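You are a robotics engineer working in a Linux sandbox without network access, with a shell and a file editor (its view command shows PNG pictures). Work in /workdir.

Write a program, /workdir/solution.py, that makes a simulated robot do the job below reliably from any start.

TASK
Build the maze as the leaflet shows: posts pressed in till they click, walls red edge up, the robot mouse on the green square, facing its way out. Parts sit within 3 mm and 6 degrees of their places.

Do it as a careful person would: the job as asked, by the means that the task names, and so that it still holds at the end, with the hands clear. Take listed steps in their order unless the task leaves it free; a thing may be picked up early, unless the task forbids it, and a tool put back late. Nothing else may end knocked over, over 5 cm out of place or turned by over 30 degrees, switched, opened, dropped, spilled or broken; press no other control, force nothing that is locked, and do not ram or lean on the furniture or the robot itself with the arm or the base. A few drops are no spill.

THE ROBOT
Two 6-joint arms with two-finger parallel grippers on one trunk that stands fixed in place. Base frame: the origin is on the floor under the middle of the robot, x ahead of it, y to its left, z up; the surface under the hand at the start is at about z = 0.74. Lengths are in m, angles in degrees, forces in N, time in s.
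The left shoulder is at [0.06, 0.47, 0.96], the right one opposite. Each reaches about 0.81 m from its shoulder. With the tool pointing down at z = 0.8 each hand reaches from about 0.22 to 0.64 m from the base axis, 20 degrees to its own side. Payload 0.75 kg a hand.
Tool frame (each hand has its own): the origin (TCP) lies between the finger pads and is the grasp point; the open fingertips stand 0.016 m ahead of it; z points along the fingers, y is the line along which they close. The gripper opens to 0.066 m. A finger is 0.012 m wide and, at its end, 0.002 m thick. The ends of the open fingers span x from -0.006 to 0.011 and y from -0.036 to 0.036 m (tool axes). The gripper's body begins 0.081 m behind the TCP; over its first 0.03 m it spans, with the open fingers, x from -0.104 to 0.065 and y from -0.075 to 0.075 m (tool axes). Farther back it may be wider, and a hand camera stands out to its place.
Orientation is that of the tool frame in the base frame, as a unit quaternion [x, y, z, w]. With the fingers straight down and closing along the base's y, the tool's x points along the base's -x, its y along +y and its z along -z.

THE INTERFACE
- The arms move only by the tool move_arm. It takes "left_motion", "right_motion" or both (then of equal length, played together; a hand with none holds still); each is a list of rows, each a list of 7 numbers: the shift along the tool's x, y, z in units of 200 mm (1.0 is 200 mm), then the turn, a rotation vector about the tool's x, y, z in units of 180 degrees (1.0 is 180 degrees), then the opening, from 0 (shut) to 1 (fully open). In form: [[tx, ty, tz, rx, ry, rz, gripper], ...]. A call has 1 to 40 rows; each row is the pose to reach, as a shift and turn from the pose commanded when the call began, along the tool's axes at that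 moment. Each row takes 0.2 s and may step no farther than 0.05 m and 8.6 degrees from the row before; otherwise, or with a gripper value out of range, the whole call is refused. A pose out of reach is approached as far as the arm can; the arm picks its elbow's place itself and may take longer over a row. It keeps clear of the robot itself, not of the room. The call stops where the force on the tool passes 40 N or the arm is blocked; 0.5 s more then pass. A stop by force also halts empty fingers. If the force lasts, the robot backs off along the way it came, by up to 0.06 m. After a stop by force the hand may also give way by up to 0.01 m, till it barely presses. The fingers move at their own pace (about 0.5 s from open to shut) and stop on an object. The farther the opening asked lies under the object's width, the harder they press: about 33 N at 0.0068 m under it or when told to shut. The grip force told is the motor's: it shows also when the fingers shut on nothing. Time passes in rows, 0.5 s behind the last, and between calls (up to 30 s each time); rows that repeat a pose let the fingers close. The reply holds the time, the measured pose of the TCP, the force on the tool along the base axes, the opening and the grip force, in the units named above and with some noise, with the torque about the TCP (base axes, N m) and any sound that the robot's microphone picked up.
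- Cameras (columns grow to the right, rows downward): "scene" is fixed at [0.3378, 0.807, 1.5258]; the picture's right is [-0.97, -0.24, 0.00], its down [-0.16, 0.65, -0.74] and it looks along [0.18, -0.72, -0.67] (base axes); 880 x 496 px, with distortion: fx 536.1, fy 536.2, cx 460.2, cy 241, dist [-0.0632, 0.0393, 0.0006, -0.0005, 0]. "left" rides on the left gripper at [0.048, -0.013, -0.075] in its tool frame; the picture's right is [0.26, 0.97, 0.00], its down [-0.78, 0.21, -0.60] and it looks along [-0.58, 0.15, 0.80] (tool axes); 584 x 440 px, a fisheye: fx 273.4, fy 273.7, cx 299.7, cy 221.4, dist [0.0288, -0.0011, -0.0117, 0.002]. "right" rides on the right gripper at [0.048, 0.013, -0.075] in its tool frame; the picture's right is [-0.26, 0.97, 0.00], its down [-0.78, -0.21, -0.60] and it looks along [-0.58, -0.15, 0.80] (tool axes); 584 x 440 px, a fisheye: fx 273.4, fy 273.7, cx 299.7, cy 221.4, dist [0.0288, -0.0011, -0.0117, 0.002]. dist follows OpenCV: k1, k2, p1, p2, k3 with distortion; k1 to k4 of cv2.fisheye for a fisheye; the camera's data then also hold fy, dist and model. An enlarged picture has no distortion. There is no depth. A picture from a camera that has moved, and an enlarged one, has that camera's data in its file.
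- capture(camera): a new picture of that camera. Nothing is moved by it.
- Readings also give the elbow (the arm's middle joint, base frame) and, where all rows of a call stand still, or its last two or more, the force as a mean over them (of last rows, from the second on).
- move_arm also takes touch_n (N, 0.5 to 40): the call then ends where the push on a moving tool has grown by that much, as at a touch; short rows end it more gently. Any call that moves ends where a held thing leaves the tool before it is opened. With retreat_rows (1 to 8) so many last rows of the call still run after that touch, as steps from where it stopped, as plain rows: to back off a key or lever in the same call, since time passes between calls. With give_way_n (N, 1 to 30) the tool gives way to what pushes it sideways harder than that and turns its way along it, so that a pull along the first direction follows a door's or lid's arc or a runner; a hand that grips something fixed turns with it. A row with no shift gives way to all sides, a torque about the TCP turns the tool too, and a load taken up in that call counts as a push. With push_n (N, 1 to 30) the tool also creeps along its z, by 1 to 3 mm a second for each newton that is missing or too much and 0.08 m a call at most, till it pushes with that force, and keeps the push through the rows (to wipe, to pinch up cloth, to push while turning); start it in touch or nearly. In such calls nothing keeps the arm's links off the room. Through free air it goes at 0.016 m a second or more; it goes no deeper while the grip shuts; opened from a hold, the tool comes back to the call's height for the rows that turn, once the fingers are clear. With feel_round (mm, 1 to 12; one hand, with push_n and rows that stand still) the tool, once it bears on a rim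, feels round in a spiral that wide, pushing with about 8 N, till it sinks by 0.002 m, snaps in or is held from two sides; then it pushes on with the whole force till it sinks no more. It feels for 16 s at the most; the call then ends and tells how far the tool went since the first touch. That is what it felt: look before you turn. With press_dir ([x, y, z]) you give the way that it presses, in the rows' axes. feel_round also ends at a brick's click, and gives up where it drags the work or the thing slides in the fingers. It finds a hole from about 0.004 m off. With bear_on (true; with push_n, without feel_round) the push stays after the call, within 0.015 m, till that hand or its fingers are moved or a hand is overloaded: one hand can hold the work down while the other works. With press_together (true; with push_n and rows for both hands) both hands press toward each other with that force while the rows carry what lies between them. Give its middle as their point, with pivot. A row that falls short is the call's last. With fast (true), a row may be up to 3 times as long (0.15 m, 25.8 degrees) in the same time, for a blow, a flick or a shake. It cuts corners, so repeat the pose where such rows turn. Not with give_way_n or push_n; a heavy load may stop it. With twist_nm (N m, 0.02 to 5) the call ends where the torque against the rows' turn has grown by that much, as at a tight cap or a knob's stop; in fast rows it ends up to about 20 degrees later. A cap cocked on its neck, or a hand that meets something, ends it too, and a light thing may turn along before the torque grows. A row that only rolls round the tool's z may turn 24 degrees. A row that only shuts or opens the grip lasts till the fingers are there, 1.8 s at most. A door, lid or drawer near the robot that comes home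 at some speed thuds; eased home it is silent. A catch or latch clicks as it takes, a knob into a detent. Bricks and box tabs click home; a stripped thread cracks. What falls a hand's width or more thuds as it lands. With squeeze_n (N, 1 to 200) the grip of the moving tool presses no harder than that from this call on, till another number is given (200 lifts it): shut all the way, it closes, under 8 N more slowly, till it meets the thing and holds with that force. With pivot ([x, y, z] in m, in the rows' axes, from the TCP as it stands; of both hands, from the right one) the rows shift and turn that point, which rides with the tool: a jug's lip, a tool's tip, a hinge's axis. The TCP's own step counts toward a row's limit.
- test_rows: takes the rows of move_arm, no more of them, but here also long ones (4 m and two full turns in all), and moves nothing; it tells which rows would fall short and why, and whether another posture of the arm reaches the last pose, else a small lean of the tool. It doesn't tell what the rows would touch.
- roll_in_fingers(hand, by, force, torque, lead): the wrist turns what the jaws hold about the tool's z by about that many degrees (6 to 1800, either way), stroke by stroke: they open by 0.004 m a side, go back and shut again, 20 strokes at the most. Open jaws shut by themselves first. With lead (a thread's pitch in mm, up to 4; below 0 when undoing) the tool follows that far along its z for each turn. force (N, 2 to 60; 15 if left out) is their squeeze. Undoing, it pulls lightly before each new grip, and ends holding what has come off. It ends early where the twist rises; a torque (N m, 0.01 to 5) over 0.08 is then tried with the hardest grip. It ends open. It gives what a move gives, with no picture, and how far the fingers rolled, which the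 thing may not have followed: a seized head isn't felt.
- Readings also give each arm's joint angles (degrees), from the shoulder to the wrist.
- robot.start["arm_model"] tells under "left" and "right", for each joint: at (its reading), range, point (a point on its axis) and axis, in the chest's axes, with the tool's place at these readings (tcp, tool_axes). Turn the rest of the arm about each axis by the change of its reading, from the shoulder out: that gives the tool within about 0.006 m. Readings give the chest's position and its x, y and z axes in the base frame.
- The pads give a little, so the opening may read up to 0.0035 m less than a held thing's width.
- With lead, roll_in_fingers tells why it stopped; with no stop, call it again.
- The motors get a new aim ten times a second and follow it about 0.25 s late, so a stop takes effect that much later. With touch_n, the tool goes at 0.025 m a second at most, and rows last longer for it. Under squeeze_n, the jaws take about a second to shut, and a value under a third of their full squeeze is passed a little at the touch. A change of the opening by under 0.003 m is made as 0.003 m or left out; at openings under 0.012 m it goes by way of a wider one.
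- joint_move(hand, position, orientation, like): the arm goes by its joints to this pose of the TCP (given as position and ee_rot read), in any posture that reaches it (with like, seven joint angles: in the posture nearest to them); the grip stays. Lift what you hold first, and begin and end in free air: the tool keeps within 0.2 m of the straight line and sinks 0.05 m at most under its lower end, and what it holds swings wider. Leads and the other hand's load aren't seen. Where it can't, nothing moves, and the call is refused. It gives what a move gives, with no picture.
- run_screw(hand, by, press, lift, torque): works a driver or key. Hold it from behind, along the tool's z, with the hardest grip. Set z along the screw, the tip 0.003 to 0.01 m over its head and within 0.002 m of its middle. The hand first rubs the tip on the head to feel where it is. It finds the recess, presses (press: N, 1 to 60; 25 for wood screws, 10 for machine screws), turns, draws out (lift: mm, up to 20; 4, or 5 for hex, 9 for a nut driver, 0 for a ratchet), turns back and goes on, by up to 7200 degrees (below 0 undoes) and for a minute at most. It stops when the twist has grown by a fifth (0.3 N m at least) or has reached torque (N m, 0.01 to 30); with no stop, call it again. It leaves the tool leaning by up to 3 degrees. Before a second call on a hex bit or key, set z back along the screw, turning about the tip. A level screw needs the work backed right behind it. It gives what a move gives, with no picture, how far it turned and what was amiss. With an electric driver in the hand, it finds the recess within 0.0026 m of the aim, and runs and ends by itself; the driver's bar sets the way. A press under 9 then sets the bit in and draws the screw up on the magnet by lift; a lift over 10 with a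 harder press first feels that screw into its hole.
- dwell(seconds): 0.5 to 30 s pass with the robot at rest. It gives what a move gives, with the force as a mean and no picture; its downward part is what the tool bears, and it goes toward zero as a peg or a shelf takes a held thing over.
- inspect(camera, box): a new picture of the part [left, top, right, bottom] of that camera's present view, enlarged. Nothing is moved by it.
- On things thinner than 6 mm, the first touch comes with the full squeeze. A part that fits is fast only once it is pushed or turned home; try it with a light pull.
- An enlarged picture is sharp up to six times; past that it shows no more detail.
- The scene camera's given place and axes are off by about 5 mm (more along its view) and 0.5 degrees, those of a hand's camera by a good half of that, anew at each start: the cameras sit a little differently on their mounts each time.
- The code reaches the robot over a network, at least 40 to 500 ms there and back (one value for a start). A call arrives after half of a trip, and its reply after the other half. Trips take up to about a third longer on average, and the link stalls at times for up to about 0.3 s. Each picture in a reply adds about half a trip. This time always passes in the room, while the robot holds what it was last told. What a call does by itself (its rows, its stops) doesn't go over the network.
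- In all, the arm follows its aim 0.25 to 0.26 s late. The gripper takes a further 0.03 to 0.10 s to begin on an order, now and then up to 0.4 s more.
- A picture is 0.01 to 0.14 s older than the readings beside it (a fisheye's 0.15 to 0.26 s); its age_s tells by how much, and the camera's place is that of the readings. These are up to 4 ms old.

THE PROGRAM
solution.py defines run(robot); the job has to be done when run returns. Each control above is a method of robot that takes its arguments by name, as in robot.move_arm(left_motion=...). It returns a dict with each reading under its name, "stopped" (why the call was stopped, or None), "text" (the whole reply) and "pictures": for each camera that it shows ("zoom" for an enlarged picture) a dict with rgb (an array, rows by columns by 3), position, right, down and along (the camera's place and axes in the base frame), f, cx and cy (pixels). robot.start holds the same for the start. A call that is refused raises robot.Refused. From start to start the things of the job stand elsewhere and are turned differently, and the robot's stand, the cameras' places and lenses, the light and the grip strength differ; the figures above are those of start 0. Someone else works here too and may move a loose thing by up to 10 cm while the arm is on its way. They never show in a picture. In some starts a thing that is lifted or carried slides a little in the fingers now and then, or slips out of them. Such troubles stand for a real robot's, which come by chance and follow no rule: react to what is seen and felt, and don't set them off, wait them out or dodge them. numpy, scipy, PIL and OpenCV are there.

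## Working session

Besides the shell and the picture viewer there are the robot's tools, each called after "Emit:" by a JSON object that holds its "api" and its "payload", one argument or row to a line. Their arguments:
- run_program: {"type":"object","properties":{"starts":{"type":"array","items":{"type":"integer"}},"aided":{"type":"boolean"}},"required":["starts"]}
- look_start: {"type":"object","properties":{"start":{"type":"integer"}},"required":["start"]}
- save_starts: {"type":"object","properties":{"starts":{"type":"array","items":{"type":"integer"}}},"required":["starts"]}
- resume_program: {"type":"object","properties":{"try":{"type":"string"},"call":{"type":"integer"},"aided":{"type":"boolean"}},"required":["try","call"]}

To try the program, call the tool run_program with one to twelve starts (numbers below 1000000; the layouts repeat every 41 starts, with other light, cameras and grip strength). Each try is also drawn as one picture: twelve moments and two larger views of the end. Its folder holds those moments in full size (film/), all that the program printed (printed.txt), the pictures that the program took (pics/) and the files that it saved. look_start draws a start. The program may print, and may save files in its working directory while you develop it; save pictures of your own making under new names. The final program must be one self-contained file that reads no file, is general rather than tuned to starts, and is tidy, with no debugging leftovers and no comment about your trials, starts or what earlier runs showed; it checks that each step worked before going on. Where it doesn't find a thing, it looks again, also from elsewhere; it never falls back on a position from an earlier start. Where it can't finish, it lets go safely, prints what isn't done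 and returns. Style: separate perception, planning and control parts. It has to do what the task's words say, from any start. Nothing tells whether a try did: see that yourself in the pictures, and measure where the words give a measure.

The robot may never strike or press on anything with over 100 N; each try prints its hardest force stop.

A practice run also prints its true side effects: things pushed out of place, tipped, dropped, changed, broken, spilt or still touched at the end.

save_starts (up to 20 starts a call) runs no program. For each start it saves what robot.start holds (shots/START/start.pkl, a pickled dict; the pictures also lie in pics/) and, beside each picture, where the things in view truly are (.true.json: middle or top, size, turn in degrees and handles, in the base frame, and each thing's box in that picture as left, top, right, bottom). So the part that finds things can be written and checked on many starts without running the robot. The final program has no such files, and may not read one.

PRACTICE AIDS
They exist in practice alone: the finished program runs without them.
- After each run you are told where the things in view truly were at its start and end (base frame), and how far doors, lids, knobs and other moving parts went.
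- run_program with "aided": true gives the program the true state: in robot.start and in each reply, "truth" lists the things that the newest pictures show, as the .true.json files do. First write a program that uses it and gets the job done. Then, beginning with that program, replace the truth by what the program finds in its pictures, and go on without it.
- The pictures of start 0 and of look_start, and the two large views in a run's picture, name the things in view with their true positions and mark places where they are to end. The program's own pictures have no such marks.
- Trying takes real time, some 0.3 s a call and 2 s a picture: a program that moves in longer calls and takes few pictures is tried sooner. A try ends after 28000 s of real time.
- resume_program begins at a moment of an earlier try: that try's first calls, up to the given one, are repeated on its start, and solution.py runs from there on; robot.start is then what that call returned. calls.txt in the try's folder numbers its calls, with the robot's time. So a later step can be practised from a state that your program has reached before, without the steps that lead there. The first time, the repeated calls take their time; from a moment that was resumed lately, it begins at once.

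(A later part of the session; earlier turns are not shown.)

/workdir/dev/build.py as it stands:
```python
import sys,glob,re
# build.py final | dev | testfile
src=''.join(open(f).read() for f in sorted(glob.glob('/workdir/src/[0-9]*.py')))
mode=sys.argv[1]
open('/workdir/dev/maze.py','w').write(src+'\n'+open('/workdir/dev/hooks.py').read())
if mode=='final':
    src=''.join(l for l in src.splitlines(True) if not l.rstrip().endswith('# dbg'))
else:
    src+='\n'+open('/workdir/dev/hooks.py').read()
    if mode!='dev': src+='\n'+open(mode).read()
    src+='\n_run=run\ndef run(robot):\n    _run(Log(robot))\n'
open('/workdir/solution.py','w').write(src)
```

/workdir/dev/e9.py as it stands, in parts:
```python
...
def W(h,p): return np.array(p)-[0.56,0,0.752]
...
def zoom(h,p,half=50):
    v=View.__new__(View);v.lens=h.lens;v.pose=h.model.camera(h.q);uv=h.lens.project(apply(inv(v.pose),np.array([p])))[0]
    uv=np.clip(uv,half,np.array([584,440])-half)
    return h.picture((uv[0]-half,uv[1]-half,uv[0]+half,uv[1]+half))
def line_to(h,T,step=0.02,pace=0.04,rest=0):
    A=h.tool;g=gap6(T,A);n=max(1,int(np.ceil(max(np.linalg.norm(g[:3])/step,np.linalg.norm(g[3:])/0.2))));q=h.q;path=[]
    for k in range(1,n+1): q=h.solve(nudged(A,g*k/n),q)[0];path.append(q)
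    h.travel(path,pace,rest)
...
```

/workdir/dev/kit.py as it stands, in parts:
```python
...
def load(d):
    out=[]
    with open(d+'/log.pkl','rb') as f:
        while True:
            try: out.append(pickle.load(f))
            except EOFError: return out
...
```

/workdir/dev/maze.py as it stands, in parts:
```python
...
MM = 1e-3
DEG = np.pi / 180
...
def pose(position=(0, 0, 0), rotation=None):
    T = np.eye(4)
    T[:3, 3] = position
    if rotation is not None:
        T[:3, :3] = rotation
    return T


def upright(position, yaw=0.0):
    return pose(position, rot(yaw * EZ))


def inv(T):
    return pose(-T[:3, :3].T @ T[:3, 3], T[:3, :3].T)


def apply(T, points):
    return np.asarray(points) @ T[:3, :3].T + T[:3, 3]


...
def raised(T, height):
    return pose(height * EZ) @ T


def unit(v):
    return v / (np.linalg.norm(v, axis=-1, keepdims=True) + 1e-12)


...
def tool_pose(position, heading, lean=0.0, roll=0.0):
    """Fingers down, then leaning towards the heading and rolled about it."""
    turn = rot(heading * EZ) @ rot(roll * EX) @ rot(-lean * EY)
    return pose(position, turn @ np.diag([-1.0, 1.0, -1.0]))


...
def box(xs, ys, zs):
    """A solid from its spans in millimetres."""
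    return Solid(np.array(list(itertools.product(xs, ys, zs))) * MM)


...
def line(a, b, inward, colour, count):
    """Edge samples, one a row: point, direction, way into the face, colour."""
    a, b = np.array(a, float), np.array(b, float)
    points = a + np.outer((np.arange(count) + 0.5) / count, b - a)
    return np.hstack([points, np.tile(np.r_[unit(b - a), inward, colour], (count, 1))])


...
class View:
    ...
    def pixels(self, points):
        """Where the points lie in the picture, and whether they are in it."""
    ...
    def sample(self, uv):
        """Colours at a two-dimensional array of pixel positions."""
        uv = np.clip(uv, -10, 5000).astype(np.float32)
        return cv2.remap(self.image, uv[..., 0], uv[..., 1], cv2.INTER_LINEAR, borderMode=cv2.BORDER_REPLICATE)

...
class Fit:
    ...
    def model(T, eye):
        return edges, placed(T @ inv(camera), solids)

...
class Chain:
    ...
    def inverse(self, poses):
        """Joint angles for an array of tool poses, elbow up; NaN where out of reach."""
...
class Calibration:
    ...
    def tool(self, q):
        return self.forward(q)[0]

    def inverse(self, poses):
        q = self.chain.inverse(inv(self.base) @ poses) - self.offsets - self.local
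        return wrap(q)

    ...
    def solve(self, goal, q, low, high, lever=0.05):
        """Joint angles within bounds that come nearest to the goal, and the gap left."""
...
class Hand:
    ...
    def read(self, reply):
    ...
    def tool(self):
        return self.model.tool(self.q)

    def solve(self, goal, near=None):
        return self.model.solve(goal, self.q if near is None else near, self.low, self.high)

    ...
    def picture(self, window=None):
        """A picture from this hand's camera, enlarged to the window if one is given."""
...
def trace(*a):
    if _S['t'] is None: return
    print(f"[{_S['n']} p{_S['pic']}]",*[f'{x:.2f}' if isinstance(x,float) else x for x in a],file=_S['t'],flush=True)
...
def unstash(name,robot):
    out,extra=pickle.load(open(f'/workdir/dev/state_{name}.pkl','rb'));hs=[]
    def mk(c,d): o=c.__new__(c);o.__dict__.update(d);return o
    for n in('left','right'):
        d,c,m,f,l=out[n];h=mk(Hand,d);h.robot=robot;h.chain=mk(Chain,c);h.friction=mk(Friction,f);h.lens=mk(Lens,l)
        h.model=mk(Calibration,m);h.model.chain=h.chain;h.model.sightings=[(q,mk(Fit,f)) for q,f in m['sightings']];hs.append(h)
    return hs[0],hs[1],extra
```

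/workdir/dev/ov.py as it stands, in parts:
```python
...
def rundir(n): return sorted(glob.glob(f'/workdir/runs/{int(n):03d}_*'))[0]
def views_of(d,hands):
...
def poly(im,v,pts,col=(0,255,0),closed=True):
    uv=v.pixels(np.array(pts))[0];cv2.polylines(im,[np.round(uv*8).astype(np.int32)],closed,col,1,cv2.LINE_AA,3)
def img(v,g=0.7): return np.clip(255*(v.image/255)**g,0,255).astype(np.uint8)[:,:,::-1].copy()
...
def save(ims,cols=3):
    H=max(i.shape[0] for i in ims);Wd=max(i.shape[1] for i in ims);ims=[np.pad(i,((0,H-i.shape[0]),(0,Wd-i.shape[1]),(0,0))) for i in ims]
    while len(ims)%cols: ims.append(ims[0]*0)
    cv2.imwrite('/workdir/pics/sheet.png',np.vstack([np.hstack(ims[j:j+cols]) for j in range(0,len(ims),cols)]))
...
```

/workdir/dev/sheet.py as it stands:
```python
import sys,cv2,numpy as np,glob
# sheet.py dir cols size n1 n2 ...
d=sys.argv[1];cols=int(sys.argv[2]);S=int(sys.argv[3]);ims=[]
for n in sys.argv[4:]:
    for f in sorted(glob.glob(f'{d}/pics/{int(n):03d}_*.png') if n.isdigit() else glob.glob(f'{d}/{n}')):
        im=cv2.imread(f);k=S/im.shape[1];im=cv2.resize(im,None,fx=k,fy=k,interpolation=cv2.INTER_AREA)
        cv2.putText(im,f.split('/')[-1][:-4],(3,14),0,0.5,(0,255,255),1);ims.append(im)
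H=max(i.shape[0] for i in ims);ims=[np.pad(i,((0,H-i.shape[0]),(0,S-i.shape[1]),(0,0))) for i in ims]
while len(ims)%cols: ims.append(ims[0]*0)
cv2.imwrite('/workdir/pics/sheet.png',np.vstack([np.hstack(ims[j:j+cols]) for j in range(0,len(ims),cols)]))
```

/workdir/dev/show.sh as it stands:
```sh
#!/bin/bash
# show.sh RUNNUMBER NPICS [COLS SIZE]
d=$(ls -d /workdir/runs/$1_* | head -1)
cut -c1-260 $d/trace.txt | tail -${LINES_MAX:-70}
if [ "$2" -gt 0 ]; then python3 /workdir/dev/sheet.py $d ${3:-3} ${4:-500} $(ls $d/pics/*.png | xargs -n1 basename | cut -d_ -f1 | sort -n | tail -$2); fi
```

Emit:
{"api": "resume_program", "payload": {
  "try": "runs/019_start0",
  "call": 64,
  "aided": true
}}

```text
start 0: the program ran to its end; ended at 102 s after 20 calls; force stops 0; side effects: none; picture: runs/033_start0/film.png
truly, at the start (base frame, m): maze wall middle [0.344, -0.26, 0.76], turned -89.0 degrees; maze wall middle [0.395, -0.229, 0.76], turned -70.0 degrees; maze wall middle [0.472, -0.284, 0.76], turned -82.0 degrees; maze wall middle [0.537, -0.32, 0.76], turned -111.0 degrees; maze wall middle [0.61, -0.316, 0.76], turned -99.0 degrees; maze wall middle [0.704, -0.334, 0.76], turned -105.0 degrees; goal beacon middle [0.645, 0.265, 0.77], turned 90.0 degrees; robot mouse middle [0.603, 0.413, 0.756], turned -50.0 degrees; maze post middle [0.455, 0.325, 0.768], turned -90.0 degrees; maze post middle [0.505, 0.325, 0.768], turned -90.0 degrees; maze post middle [0.555, 0.325, 0.768], turned -90.0 degrees; maze post middle [0.455, 0.275, 0.768], turned -90.0 degrees; maze post middle [0.505, 0.275, 0.768], turned -90.0 degrees; maze post middle [0.555, 0.275, 0.768], turned -90.0 degrees
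truly, at the end (base frame, m): maze wall middle [0.344, -0.26, 0.76], turned -89.0 degrees; maze wall middle [0.395, -0.229, 0.76], turned -70.0 degrees; maze wall middle [0.472, -0.284, 0.76], turned -82.0 degrees; maze wall middle [0.537, -0.32, 0.76], turned -111.0 degrees; maze wall middle [0.61, -0.316, 0.76], turned -99.0 degrees; maze wall middle [0.704, -0.334, 0.76], turned -105.0 degrees; goal beacon middle [0.645, 0.265, 0.77], turned 90.0 degrees; robot mouse middle [0.603, 0.413, 0.756], turned -50.0 degrees; maze post middle [0.455, 0.325, 0.768], turned -90.0 degrees; maze post middle [0.505, 0.325, 0.768], turned -90.0 degrees; maze post middle [0.555, 0.325, 0.768], turned -90.0 degrees; maze post middle [0.455, 0.275, 0.768], turned -90.0 degrees; maze post middle [0.505, 0.275, 0.768], turned -90.0 degrees; maze post middle [0.555, 0.275, 0.768], turned -90.0 degrees
stash mouse at call 20
```

```bash
cd /workdir && dev/show.sh 033 6 3 580
```

```text
[0 p0] [ 4.52 43.48 67.6   0.52 67.26 -6.78] [ 34.25 427.31  78.99]
[4 p1] [  3.12  26.65 101.4    6.65  30.6  -13.29] [ -4.28 434.11  84.81]
[8 p2] [ 30.    32.49 105.24 -71.9   52.29 122.76] [-35.4  363.63  78.97]
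[12 p3] [ 28.53  65.38  34.35 -41.06 102.24 112.88] [ 23.07 329.51  86.69]
[16 p4] [ -18.56   34.7   101.13   70.61   52.53 -121.61] [ -6.37 491.4   78.97]
[20 p5] [-13.18    nan    nan 113.23 143.07  -0.54] [ 68.82 487.02  93.77]
[20 p5] skip
```

View /workdir/pics/sheet.png

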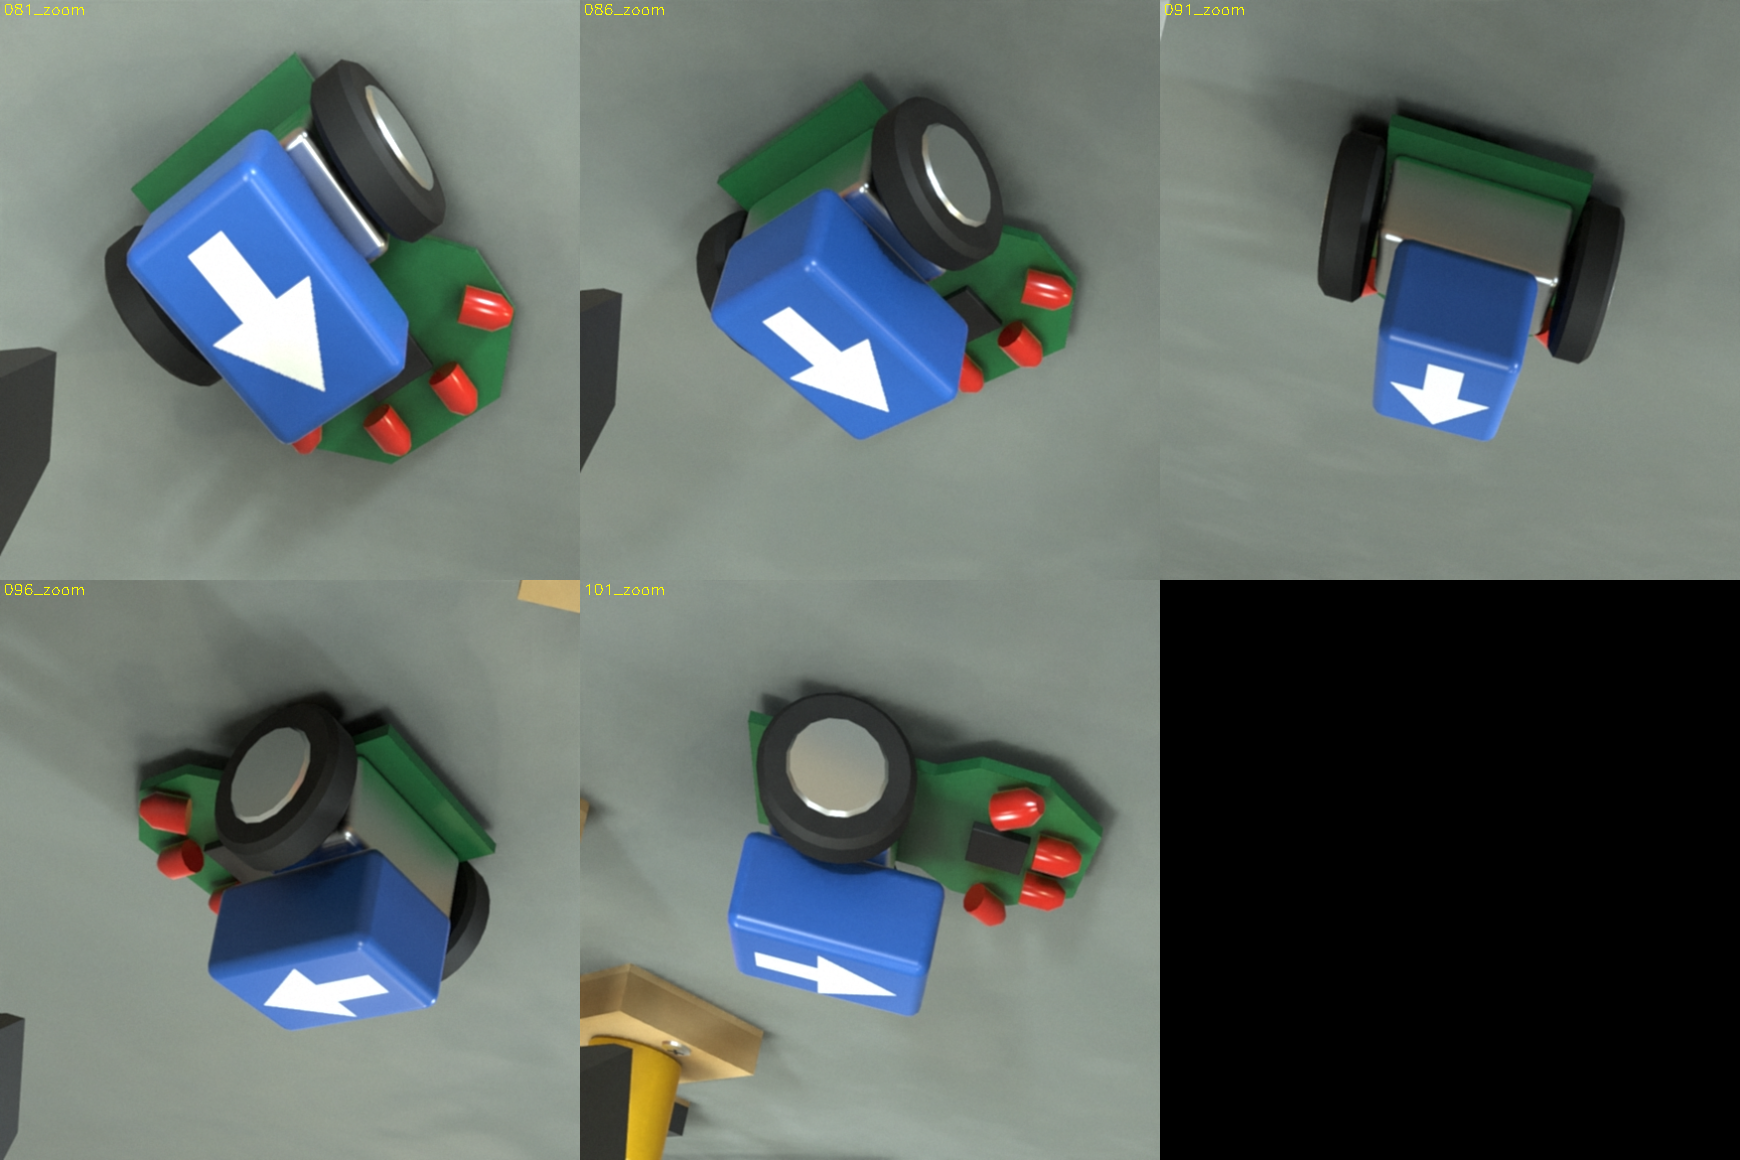

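```bash
cd /workdir && cat > dev/m1.py <<'E'
exec(open('/workdir/dev/ov.py').read())
class Rb: pass
L,R,_=unstash('cal0',Rb())
vs=views_of(rundir(33),{'left':L,'right':R})
def ray(v,uv):
    uv=(np.array(uv,float)%580+0.5)*584/580-0.5
    d=np.r_[(uv-v.lens.centre)/v.lens.focal,1];return v.pose[:3,3],unit(v.pose[:3,:3]@d)
def tri(obs):
    A=np.zeros((3,3));b=np.zeros(3);rs=[ray(vs[k],uv) for k,uv in obs]
    for o,d in rs: P=np.eye(3)-np.outer(d,d);A+=P;b+=P@o
    p=np.linalg.solve(A,b);return p,[np.linalg.norm(np.cross(p-o,d))/MM for o,d in rs]
P={'tip':[(324,391),(888,411),(1433,424),(264,1005),(895,994)],
'tailR':[(220,231),(787,307),(1462,371),(369,975),(755,952)],
'tailL':[(188,257),(763,323),(1428,365),(388,992),(754,965)],
'headR':[(311,277),(871,339),(1488,407),(294,969),(818,956)],
'headL':[(213,344),(790,377),(1390,382),(354,1016),(817,992)]}
X={}
for k,v in P.items(): X[k],e=tri(list(enumerate(v)));print(k,X[k]/MM,np.array(e))
tail=(X['tailR']+X['tailL'])/2;d=X['tip']-tail;print(np.degrees(np.arctan2(d[1],d[0])),np.linalg.norm(d))
T=upright(np.r_[((X['tip']+tail)/2)[:2],X['tip'][2]-0.032],np.arctan2(d[1],d[0]))
print('truth centre',apply(inv(T),W(L,[0.603,0.413,0.756]))/MM)
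for k in X: print(k,apply(inv(T),X[k])/MM)
O={'pcbRearR':[(0,(297,53)),(1,(864,81)),(2,(1592,184)),(3,(385,735))],'pcbRearL':[(0,(131,188)),(1,(717,182)),(2,(1390,126)),(3,(495,856))],
'hl':[(0,(253,174)),(1,(811,265)),(2,(1517,368)),(3,(360,944))]}
for k,v in O.items(): p,e=tri(v);print(k,apply(inv(T),p)/MM,np.array(e))
ims=[]
for v in vs:
    im=img(v,1.0)
    for S,c in((box((-14,14),(-10,10),(18,32)),(0,255,255)),(box((-20,33),(-20.5,20.5),(0,0.1)),(255,255,0))):
        C=apply(T,S.corners)
        for i,j in itertools.combinations(range(8),2):
            if bin(i^j).count('1')==1: poly(im,v,[C[i],C[j]],c,False)
    for y in(-20.5,20.5):
        a=np.linspace(0,6.283,30);poly(im,v,apply(T,np.c_[-4+11*np.cos(a),a*0+y,11+11*np.sin(a)]*MM),(0,0,255))
    ims.append(im)
save(ims)
E
python3 dev/m1.py
```

```text
tip [ 45.43 415.68  20.24] [1.2  0.18 1.13 1.82 1.41]
tailR [ 28.4  403.12  19.12] [2.05 0.4  0.81 3.02 1.54]
tailL [ 29.07 400.04  21.19] [0.52 0.15 2.21 2.18 1.71]
headR [ 35.33 412.91  17.33] [3.84 0.74 2.79 7.43 3.56]
headL [ 36.9  403.04  22.88] [1.13 0.23 4.43 5.58 3.32]
40.18847793813729 0.021852212557785616
truth centre [ 7.34 -0.48 15.76]
tip [10.93  0.   32.  ]
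tailR [-10.19   1.39  30.89]
tailL [-11.66  -1.39  32.95]
headR [ 1.42  4.41 29.09]
headL [-3.75 -4.15 34.64]
pcbRearR [-9.25  8.89 -6.63] [ 7.97  3.16  7.44 11.54]
pcbRearL [-23.45  -7.39  14.26] [4.93 2.78 8.56 7.95]
hl [-9.    5.7  26.01] [4.91 2.21 3.95 6.99]
```

View /workdir/pics/sheet.png

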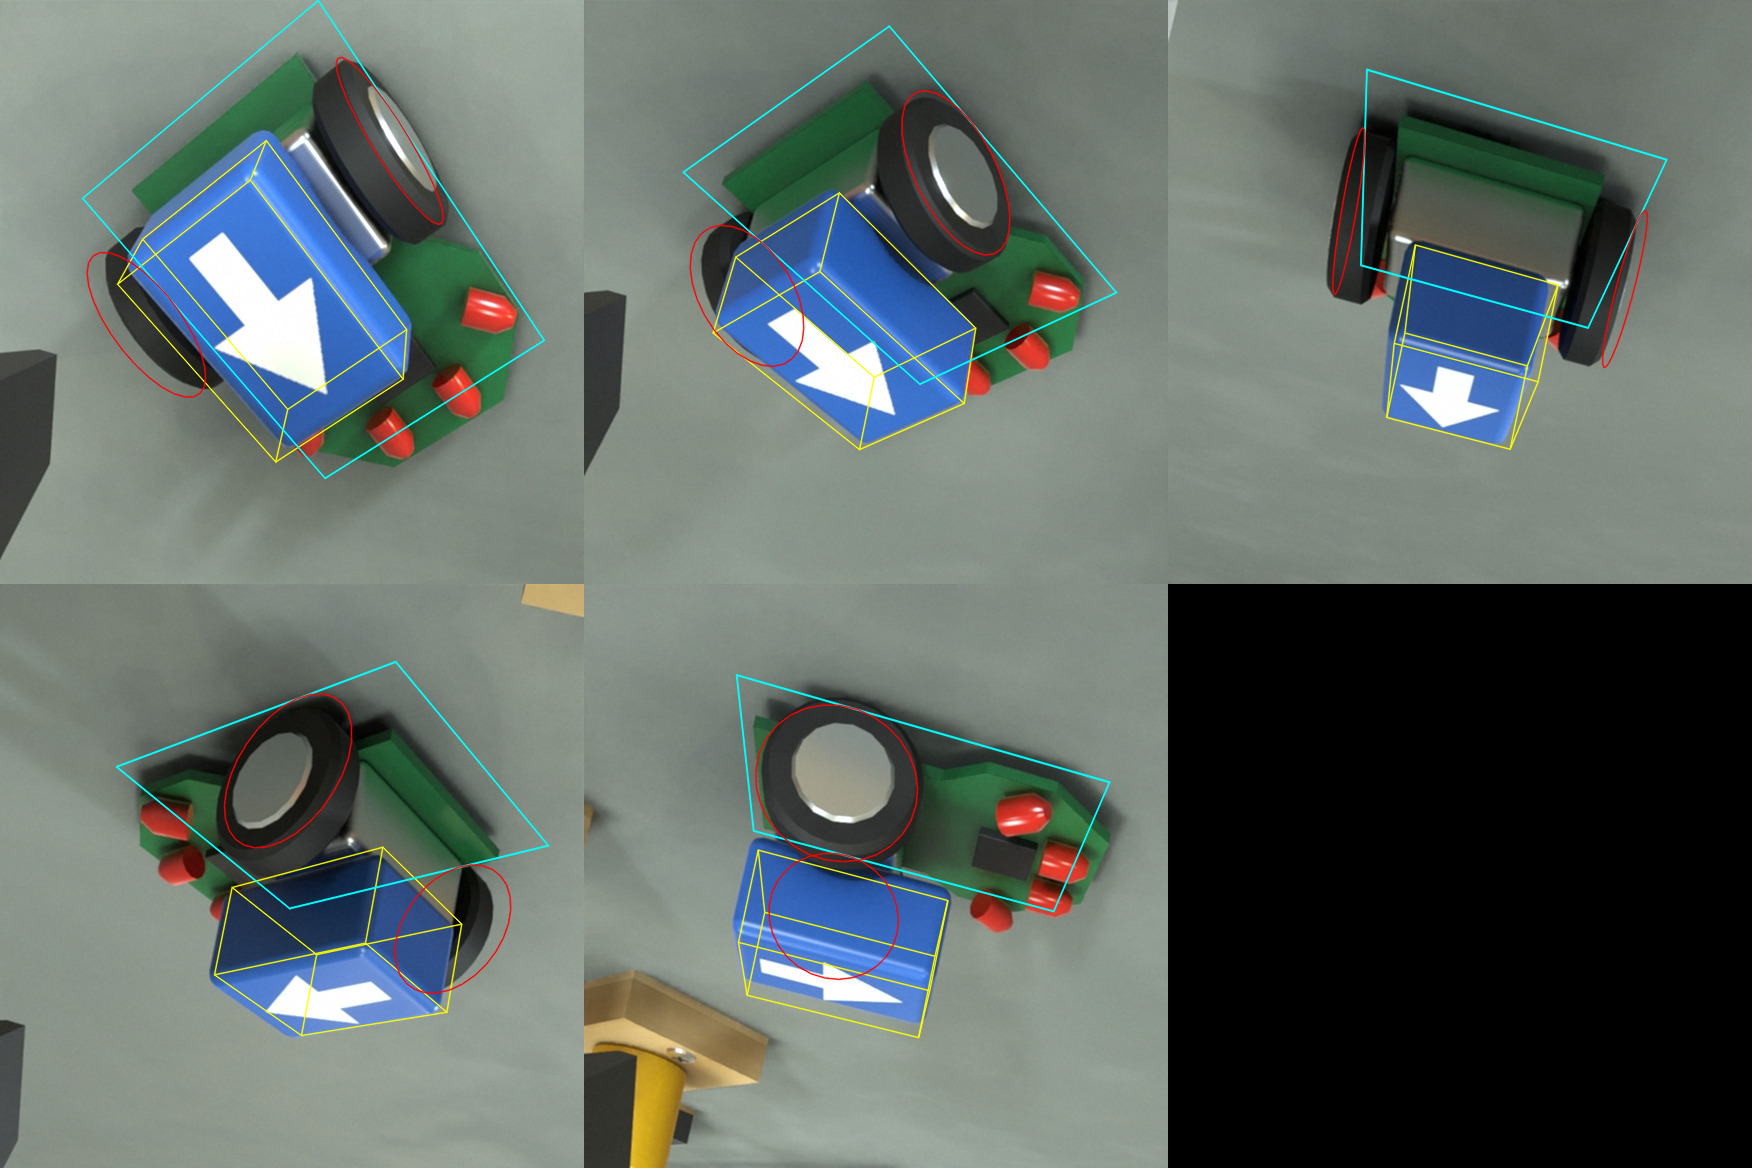

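```bash
cd /workdir && ls -la pics; cat dev/leaf.py; ls runs; ls runs/001*/pics | head -30
```

```text
total 13536
drwxr-xr-x 2 agent agent    4096 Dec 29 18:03 .
drwxr-xr-x 8 agent agent    4096 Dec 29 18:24 ..
-rw-r--r-- 1 agent agent 3739649 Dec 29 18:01 leaf.png
-rw-r--r-- 1 agent agent 3564637 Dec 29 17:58 m0.png
-rw-r--r-- 1 agent agent  731921 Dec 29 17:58 m18.png
-rw-r--r-- 1 agent agent 3716969 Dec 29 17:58 m9.png
-rw-r--r-- 1 agent agent 2087563 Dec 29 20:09 sheet.png
import cv2,numpy as np,json,glob
def proj(c,P):
    d=np.array(P)-np.array(c['position'])
    x,y,z=d@c['right'],d@c['down'],d@c['along']
    return np.stack([c['cx']+c['f']*x/z,c['cy']+c['f']*y/z],-1)
out=[]
for s in [1,2,5,6,7,8,11,12,15,16]:
    im=cv2.imread(f'runs/004_start{s}/pics/001_zoom.png'); c=json.load(open(f'runs/004_start{s}/pics/001_zoom.json'))
    P=[[0.86,0.22,0.98],[0.86,-0.22,0.98],[0.71,-0.22,0.73],[0.71,0.22,0.73]]
    H=cv2.getPerspectiveTransform(np.float32(proj(c,P)),np.float32([[0,0],[620,0],[620,420],[0,420]]))
    out.append(cv2.warpPerspective(im,H,(620,420)))
cv2.imwrite('pics/leaf.png',np.vstack([np.hstack(out[j:j+3]) for j in (0,3,6)]))
002_start1
003_start0
004_start1
004_start11
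004_start12
004_start15
004_start16
004_start2
004_start5
004_start6
004_start7
004_start8
005_start0
006_start0
006_start2
007_start0
007_start2
008_start0
009_start0
010_start0
011_start0
012_start0
013_start0
014_start0
015_start0
016_start0
017_start0
018_start3
019_start0
020_start0
021_start0
022_start0
023_start0
024_start0
025_start0
026_start0
027_start0
028_start0
029_start0
030_start0
031_start0
032_start0
033_start0ls: cannot access 'runs/001*/pics': No such file or directory
```

```bash
cd /workdir && cat dev/common.py dev/util.py > dev/e9.py && cat >> dev/e9.py <<'E'
def run(robot):
    L,R,truth=unstash('cal0',robot)
    h=R
    T=tool_pose((0.07,-0.03,0.11),10*DEG,75*DEG);q=h.model.inverse(T[None])[0];trace(q/DEG)
    line_to(h,raised(h.tool,0.15-h.tool[2,3]));line_to(h,T,rest=4)
    h.picture()
    for y in(-0.1,-0.05,0.0): zoom(h,W(h,[0.79,y,0.79]),50)
E
python3 dev/build.py dev/e9.py
```

```text
(no output)
```

Emit:
{"api": "resume_program", "payload": {
  "try": "runs/019_start0",
  "call": 64,
  "aided": true
}}

```text
start 0: the program ran to its end; ended at 75 s after 6 calls; force stops 0; side effects: none; picture: runs/034_start0/film.png
truly, at the start (base frame, m): maze wall middle [0.344, -0.26, 0.76], turned -89.0 degrees; maze wall middle [0.395, -0.229, 0.76], turned -70.0 degrees; maze wall middle [0.472, -0.284, 0.76], turned -82.0 degrees; maze wall middle [0.537, -0.32, 0.76], turned -111.0 degrees; maze wall middle [0.61, -0.316, 0.76], turned -99.0 degrees; maze wall middle [0.704, -0.334, 0.76], turned -105.0 degrees; goal beacon middle [0.645, 0.265, 0.77], turned 90.0 degrees; robot mouse middle [0.603, 0.413, 0.756], turned -50.0 degrees; maze post middle [0.455, 0.325, 0.768], turned -90.0 degrees; maze post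 middle [0.505, 0.325, 0.768], turned -90.0 degrees; maze post middle [0.555, 0.325, 0.768], turned -90.0 degrees; maze post middle [0.455, 0.275, 0.768], turned -90.0 degrees; maze post middle [0.505, 0.275, 0.768], turned -90.0 degrees; maze post middle [0.555, 0.275, 0.768], turned -90.0 degrees
truly, at the end (base frame, m): maze wall middle [0.344, -0.26, 0.76], turned -89.0 degrees; maze wall middle [0.395, -0.229, 0.76], turned -70.0 degrees; maze wall middle [0.537, -0.32, 0.76], turned -111.0 degrees; maze wall middle [0.704, -0.334, 0.76], turned -105.0 degrees; goal beacon middle [0.645, 0.265, 0.77], turned 90.0 degrees; robot mouse middle [0.603, 0.413, 0.756], turned -50.0 degrees; maze post middle [0.455, 0.325, 0.768], turned -90.0 degrees; maze post middle [0.505, 0.325, 0.768], turned -90.0 degrees; maze post middle [0.555, 0.325, 0.768], turned -90.0 degrees; maze post middle [0.455, 0.275, 0.768], turned -90.0 degrees; maze post middle [0.505, 0.275, 0.768], turned -90.0 degrees; maze post middle [0.555, 0.275, 0.768], turned -90.0 degrees; leaflet middle [0.85, 0.022, 0.873], turned -93.0 degrees
```

```bash
cd /workdir && dev/show.sh 034 4 2 584
```

```text
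[0 p0] [  47.03   60.76   56.99 -102.81   36.4   116.26]
```

View /workdir/pics/sheet.png

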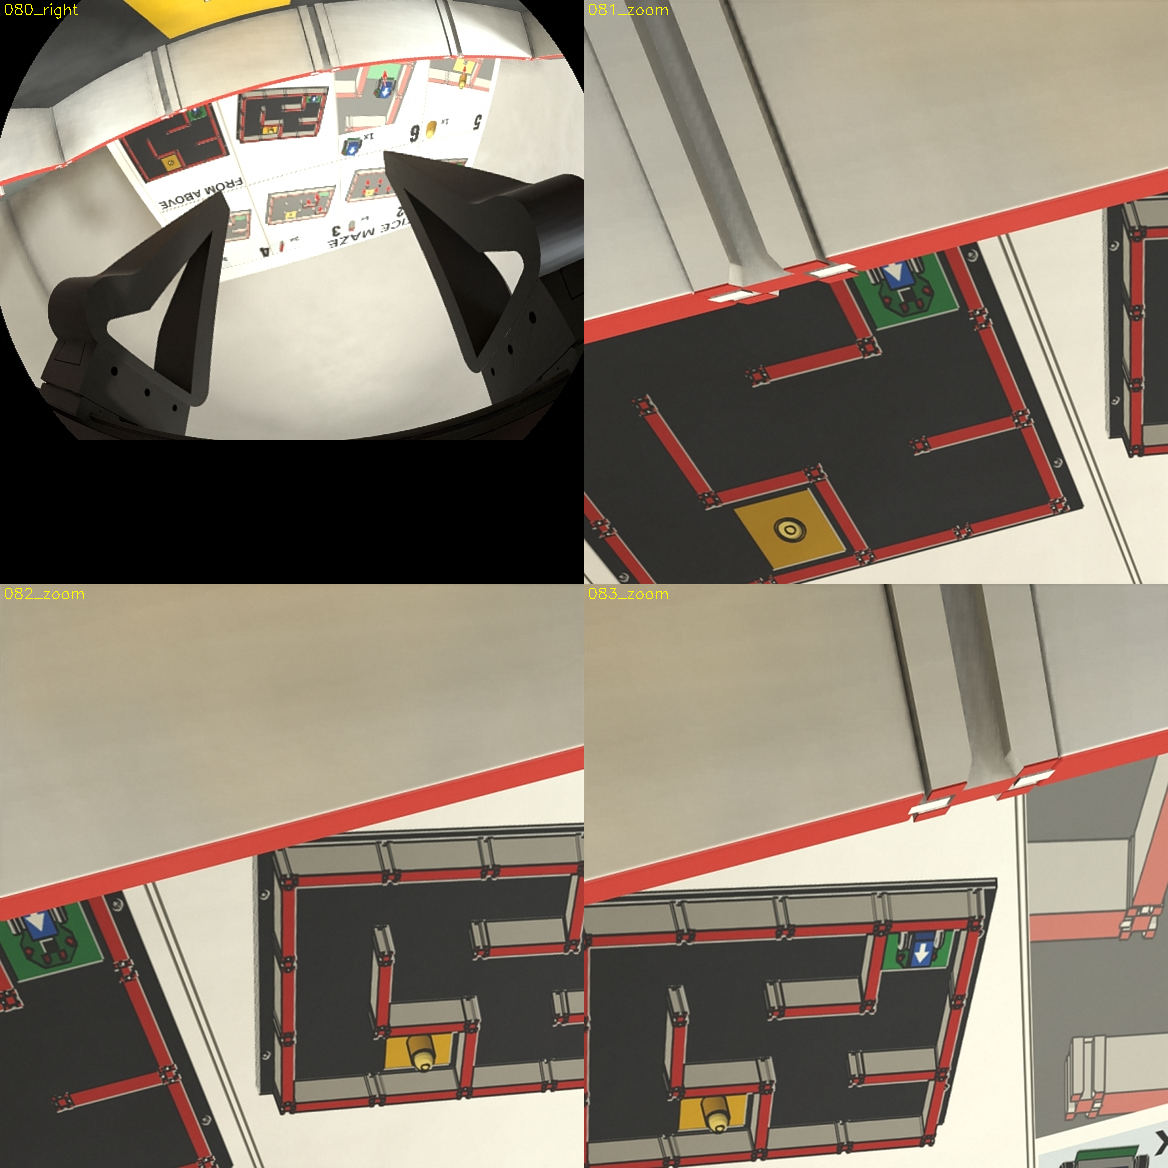

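```bash
cd /workdir && cat dev/common.py dev/util.py > dev/e9.py && cat >> dev/e9.py <<'E'
def run(robot):
    L,R,truth=unstash('cal0',robot)
    h=R
    T=tool_pose((0.095,-0.05,0.13),10*DEG,68*DEG);q=h.model.inverse(T[None])[0];trace(q/DEG)
    line_to(h,raised(h.tool,0.15-h.tool[2,3]));line_to(h,T,rest=4)
    v=h.picture()
    z=zoom(h,W(h,[0.775,-0.08,0.77]),50)
    z=zoom(h,W(h,[0.775,-0.06,0.77]),25)
E
python3 dev/build.py dev/e9.py
```

```text
(no output)
```

Emit:
{"api": "resume_program", "payload": {
  "try": "runs/019_start0",
  "call": 64,
  "aided": true
}}

```text
start 0: the program ran to its end; ended at 75 s after 5 calls; force stops 0; side effects: none; picture: runs/035_start0/film.png
truly, at the start (base frame, m): maze wall middle [0.344, -0.26, 0.76], turned -89.0 degrees; maze wall middle [0.395, -0.229, 0.76], turned -70.0 degrees; maze wall middle [0.472, -0.284, 0.76], turned -82.0 degrees; maze wall middle [0.537, -0.32, 0.76], turned -111.0 degrees; maze wall middle [0.61, -0.316, 0.76], turned -99.0 degrees; maze wall middle [0.704, -0.334, 0.76], turned -105.0 degrees; goal beacon middle [0.645, 0.265, 0.77], turned 90.0 degrees; robot mouse middle [0.603, 0.413, 0.756], turned -50.0 degrees; maze post middle [0.455, 0.325, 0.768], turned -90.0 degrees; maze post middle [0.505, 0.325, 0.768], turned -90.0 degrees; maze post middle [0.555, 0.325, 0.768], turned -90.0 degrees; maze post middle [0.455, 0.275, 0.768], turned -90.0 degrees; maze post middle [0.505, 0.275, 0.768], turned -90.0 degrees; maze post middle [0.555, 0.275, 0.768], turned -90.0 degrees
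truly, at the end (base frame, m): maze wall middle [0.344, -0.26, 0.76], turned -89.0 degrees; maze wall middle [0.395, -0.229, 0.76], turned -70.0 degrees; maze wall middle [0.537, -0.32, 0.76], turned -111.0 degrees; maze wall middle [0.61, -0.316, 0.76], turned -99.0 degrees; maze wall middle [0.704, -0.334, 0.76], turned -105.0 degrees; goal beacon middle [0.645, 0.265, 0.77], turned 90.0 degrees; robot mouse middle [0.603, 0.413, 0.756], turned -50.0 degrees; maze post middle [0.455, 0.325, 0.768], turned -90.0 degrees; maze post middle [0.505, 0.325, 0.768], turned -90.0 degrees; maze post middle [0.555, 0.325, 0.768], turned -90.0 degrees; maze post middle [0.455, 0.275, 0.768], turned -90.0 degrees; maze post middle [0.505, 0.275, 0.768], turned -90.0 degrees; maze post middle [0.555, 0.275, 0.768], turned -90.0 degrees; leaflet middle [0.85, 0.022, 0.873], turned -93.0 degrees
```

```bash
cd /workdir && dev/show.sh 035 2 2 584
```

```text
[0 p0] [ 43.31  58.31  52.98 -82.61  30.68  94.65]
```

View /workdir/pics/sheet.png

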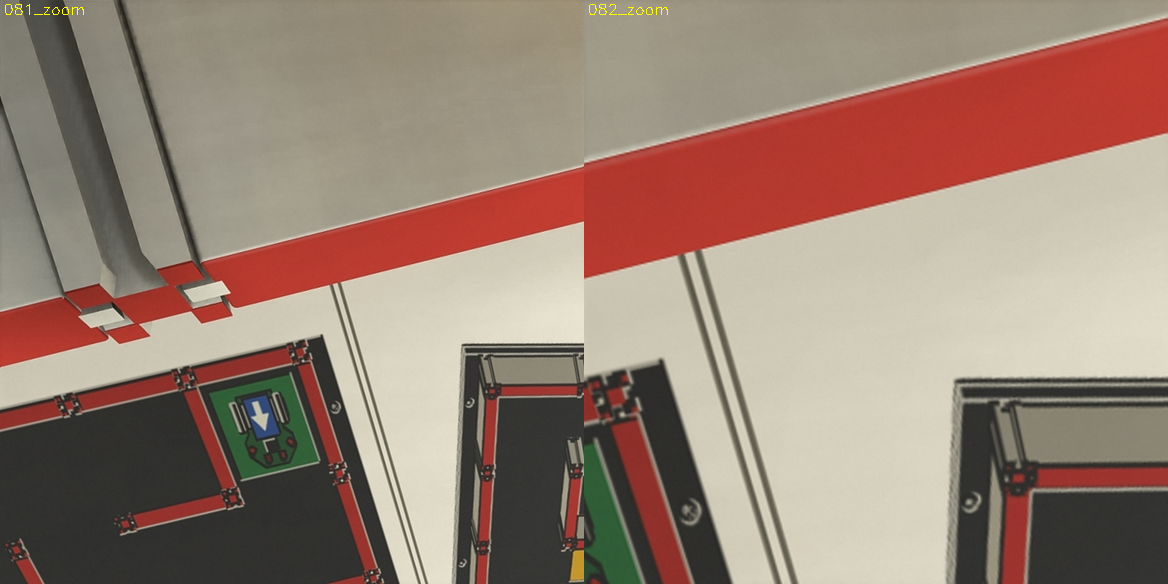

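```bash
cd /workdir && python3 - <<'E'
import cv2,numpy as np
im=cv2.imread('runs/035_start0/pics/081_zoom.png')
P=np.float32([[183,378],[300,351.5],[338,473.5],[231,498]])
Q=np.float32([[-45,-45],[45,-45],[45,45],[-45,45]])*8+440
H=cv2.getPerspectiveTransform(P,Q);w=cv2.warpPerspective(im,H,(880,880),flags=cv2.INTER_CUBIC)
w=(255*(w/255)**0.6).astype(np.uint8)
for k in range(-40,41,10):
    cv2.line(w,(0,440+8*k),(30 if k else 880,440+8*k),(0,255,255),1);cv2.line(w,(440+8*k,0),(440+8*k,30 if k else 880),(0,255,255),1)
cv2.imwrite('pics/sheet.png',w)
E
```

```text
(no output)
```

View /workdir/pics/sheet.png

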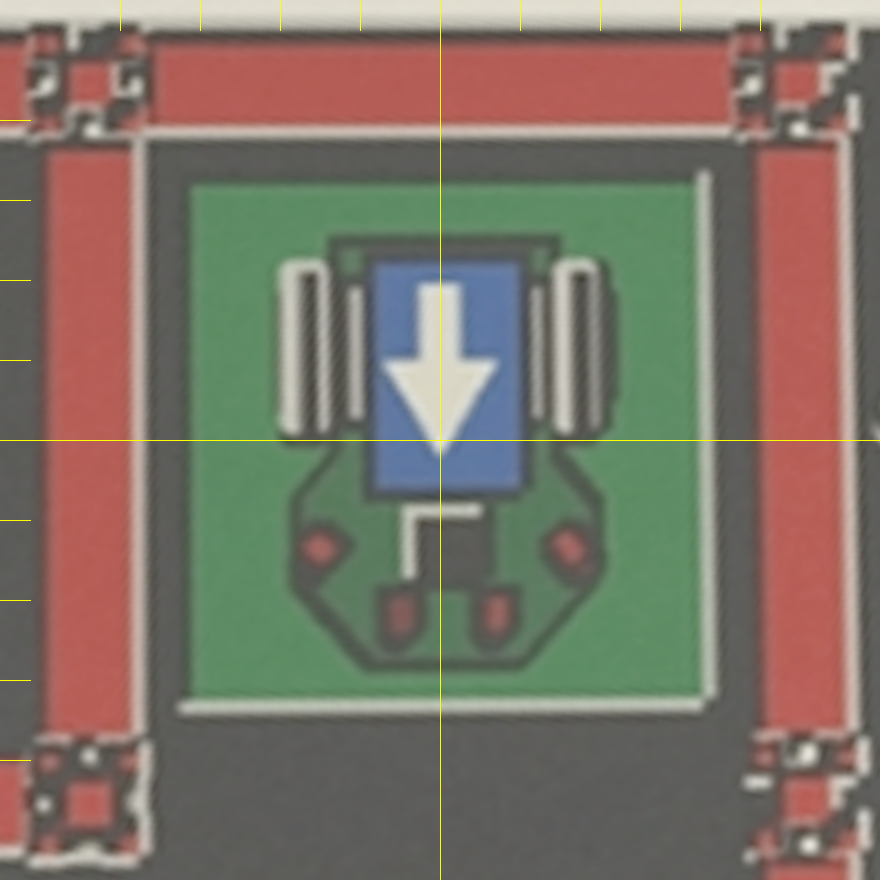

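```bash
cd /workdir && cat > dev/m2.py <<'E'
exec(open('/workdir/dev/ov.py').read())
class Rb: pass
L,R,_=unstash('cal0',Rb())
vs=views_of(rundir(33),{'left':L,'right':R})
T=upright((0.0365,0.4088,0.020),40*DEG)
ims=[]
for v in vs[:2]:
    g=np.arange(-290,290)*0.08*MM
    P=apply(T,np.stack(np.meshgrid(g,g,[0.0]),-1).reshape(-1,3));uv=v.pixels(P)[0].reshape(580,580,2)
    im=v.sample(uv).astype(np.uint8)[:,:,::-1].copy();ims.append(im)
    m=(im[:,:,2]>160).astype(np.uint8);n,l,st,c=cv2.connectedComponentsWithStats(m);k=l[290,290]
    cs,_=cv2.findContours((l==k).astype(np.uint8),0,1);ap=cv2.approxPolyDP(cs[0],5,True)[:,0];print((ap-290)*0.08)
vs=views_of(rundir(32),{'left':L,'right':R})
for v,B in zip(vs[3:],([0.085,0.265,0],[0.085,0.265,0])):
    im=img(v,1.0);a=np.linspace(0,6.283,40)
    for r,z in((12,0),(12,30),(10,30),(10,36),(7.07,43.07),(0.1,46)): poly(im,v,np.c_[r*np.cos(a),r*np.sin(a),a*0+z]*MM+B)
    for z in(0,-12): poly(im,v,np.array([[-22,-22,z],[22,-22,z],[22,22,z],[-22,22,z]])*MM+B,(255,0,0))
    ims.append(im)
save(ims,2)
E
python3 dev/m2.py
```

```text
[[ -1.28  -6.56]
 [ -1.68  -1.84]
 [-10.88  -1.92]
 [-11.04   3.2 ]
 [ -1.76   3.2 ]
 [ -1.52   8.  ]
 [ 10.56   0.8 ]]
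[[ -0.88  -8.  ]
 [ -1.36  -3.2 ]
 [-10.8   -2.8 ]
 [-10.72   1.84]
 [ -1.28   1.92]
 [ -1.04   6.64]
 [ 11.2   -0.72]]
```

View /workdir/pics/sheet.png

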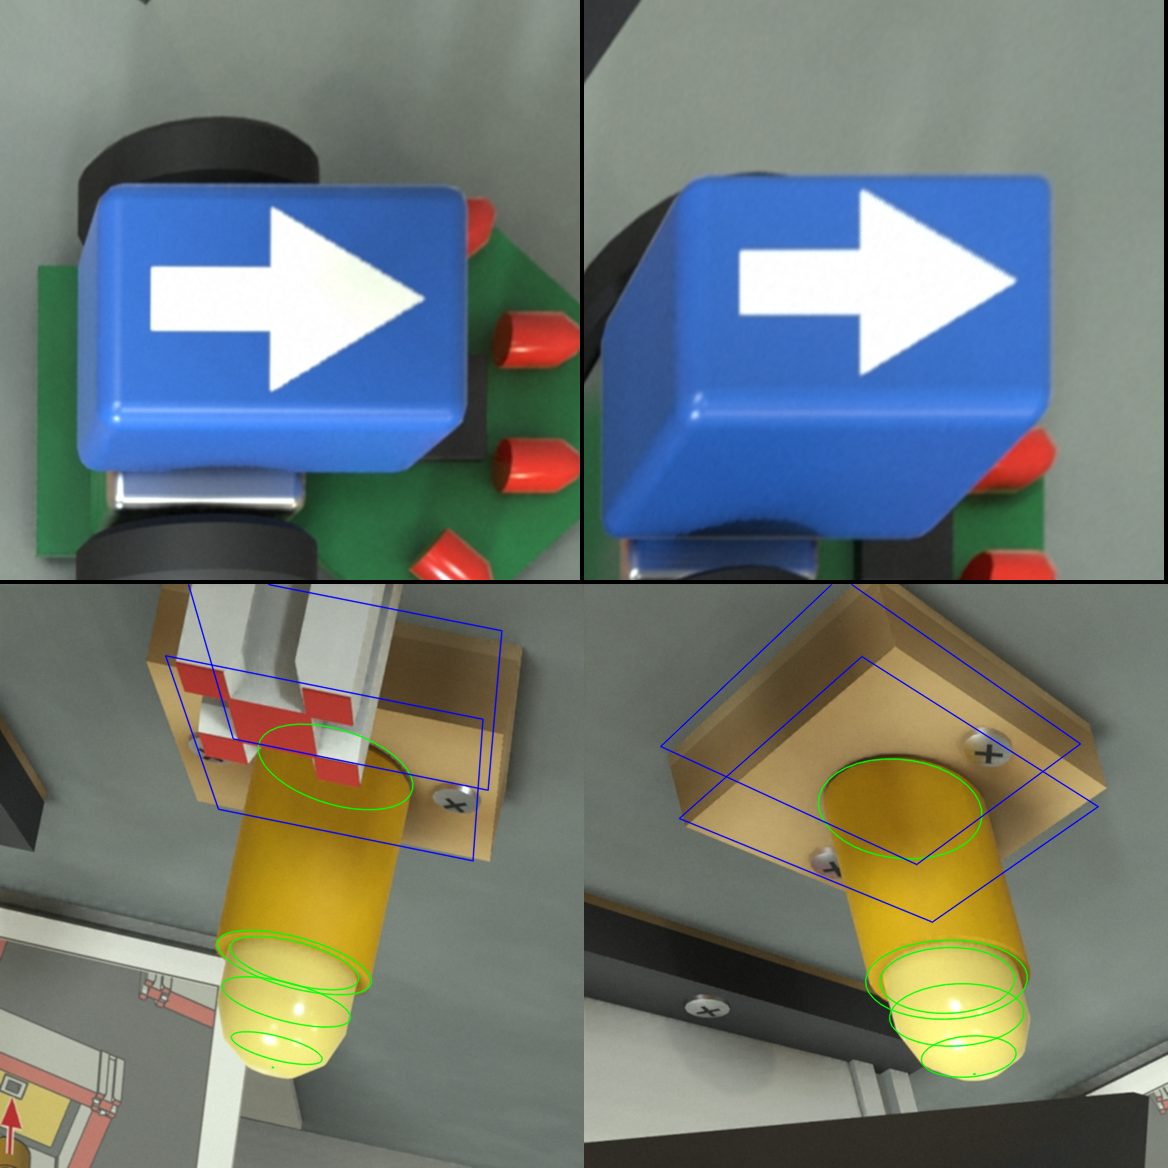

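```bash
cd /workdir && cat > dev/lay.py <<'E'
exec(open('/workdir/dev/ov.py').read())
import json
def truth_of(s):
    out=[]
    for c in('scene','left','right'):
        d=json.load(open(f'/workdir/shots/{s}/pics/000_{c}.true.json'))
        for t in (d if isinstance(d,list) else d['things']):
            if not any(o['name']==t['name'] and np.allclose(o['centre'],t['centre'],atol=.003) for o in out): out.append(t)
    return out
if __name__=='__main__':
  for s in range(20):
    T=truth_of(s)
    print(s,' '.join(f"({t['centre'][0]*1000:.0f},{t['centre'][1]*1000:.0f},{t['yaw']:.0f})" for t in sorted(T,key=lambda t:(t['name'],t['centre'][0])) if t['name'] in('maze wall','robot mouse','leaflet')),[t['size'] for t in T if t['name']=='leaflet'])
  class Rb: pass
  L,R,_=unstash('cal0',Rb())
  for h in(L,R): print(h.chain.low/DEG,h.chain.high/DEG,h.low/DEG,h.high/DEG,h.q/DEG)
E
python3 dev/lay.py
```

```text
0 (344,-260,-89) (395,-229,-70) (472,-284,-82) (537,-320,-111) (610,-316,-99) (704,-334,-105) (603,413,-50) []
1 (311,-216,-91) (494,-297,-106) (549,-317,-94) (589,-314,-80) (630,-269,-91) (668,-339,-79) (756,328,-78) []
2 (354,-282,-108) (367,-184,-71) (541,-272,-82) (598,-297,-96) (649,-286,-90) (686,-320,-88) (743,363,-64) []
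3 (377,-200,-66) (409,-309,-123) (493,-262,-73) (554,-338,-123) (647,-291,-88) (760,-287,-107) (716,357,-88) []
4 (334,-236,-69) (422,-268,-102) (473,-325,-71) (565,-279,-120) (634,-335,-75) (713,-316,-94) (541,415,-87) []
5 (340,-266,-101) (452,-272,-78) (493,-338,-84) (544,-289,-78) (601,-277,-122) (754,-232,-116) (635,354,-54) []
6 (354,-186,-112) (443,-275,-69) (510,-263,-61) (570,-292,-80) (690,-343,-71) (731,-244,-120) (644,385,-103) []
7 (337,-291,-88) (407,-260,-99) (524,-338,-69) (579,-342,-106) (647,-278,-94) (685,-262,-83) (731,247,-38) []
8 (365,-281,-92) (460,-328,-78) (513,-263,-87) (578,-290,-84) (631,-293,-89) (687,-301,-97) (749,308,-46) []
9 (355,-191,-109) (470,-272,-127) (524,-301,-85) (590,-265,-78) (629,-322,-92) (667,-353,-88) (723,325,-83) []
10 (400,-308,-112) (464,-343,-73) (533,-335,-82) (600,-311,-91) (636,-265,-101) (729,-270,-115) (673,364,-52) []
11 (353,-238,-60) (452,-314,-94) (521,-262,-121) (581,-280,-73) (647,-333,-84) (684,-272,-95) (606,406,-98) []
12 (423,-308,-58) (481,-280,-82) (538,-308,-85) (581,-272,-86) (629,-285,-109) (689,-317,-90) (765,298,-63) []
13 (378,-312,-110) (443,-263,-106) (544,-285,-77) (595,-343,-89) (642,-323,-99) (749,-227,-97) (689,342,-79) []
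14 (389,-177,-71) (401,-297,-66) (538,-324,-67) (583,-285,-91) (635,-295,-96) (726,-324,-106) (769,262,-69) []
15 (344,-178,-68) (421,-316,-83) (495,-331,-109) (588,-346,-99) (637,-306,-86) (719,-321,-86) (768,273,-62) []
16 (370,-181,-77) (476,-264,-76) (537,-285,-100) (594,-270,-97) (634,-260,-86) (725,-281,-94) (767,357,-95) []
17 (338,-288,-102) (395,-231,-81) (490,-299,-73) (573,-333,-64) (653,-292,-91) (733,-202,-103) (660,330,-92) []
18 (420,-285,-64) (478,-304,-79) (545,-316,-95) (600,-318,-94) (640,-260,-95) (727,-256,-95) (651,392,-64) []
19 (407,-276,-107) (499,-313,-99) (549,-269,-97) (590,-323,-93) (637,-343,-79) (685,-268,-94) (731,302,-70) []
[-175. -104.    2. -175. -105. -175.] [175.  70. 178. 175. 126. 175.] [-170.  -99.   22. -167.    8. -167.] [170.  69. 168. 167. 120. 167.] [ 33.79  -4.   109.16   0.05  65.8   -0.83]
[-175. -104.    2. -175. -105. -175.] [175.  70. 178. 175. 126. 175.] [-170.  -99.   22. -167.    8. -167.] [170.  69. 168. 167. 120. 167.] [ 34.01  -3.8  109.52   0.05  64.98  -0.73]
```

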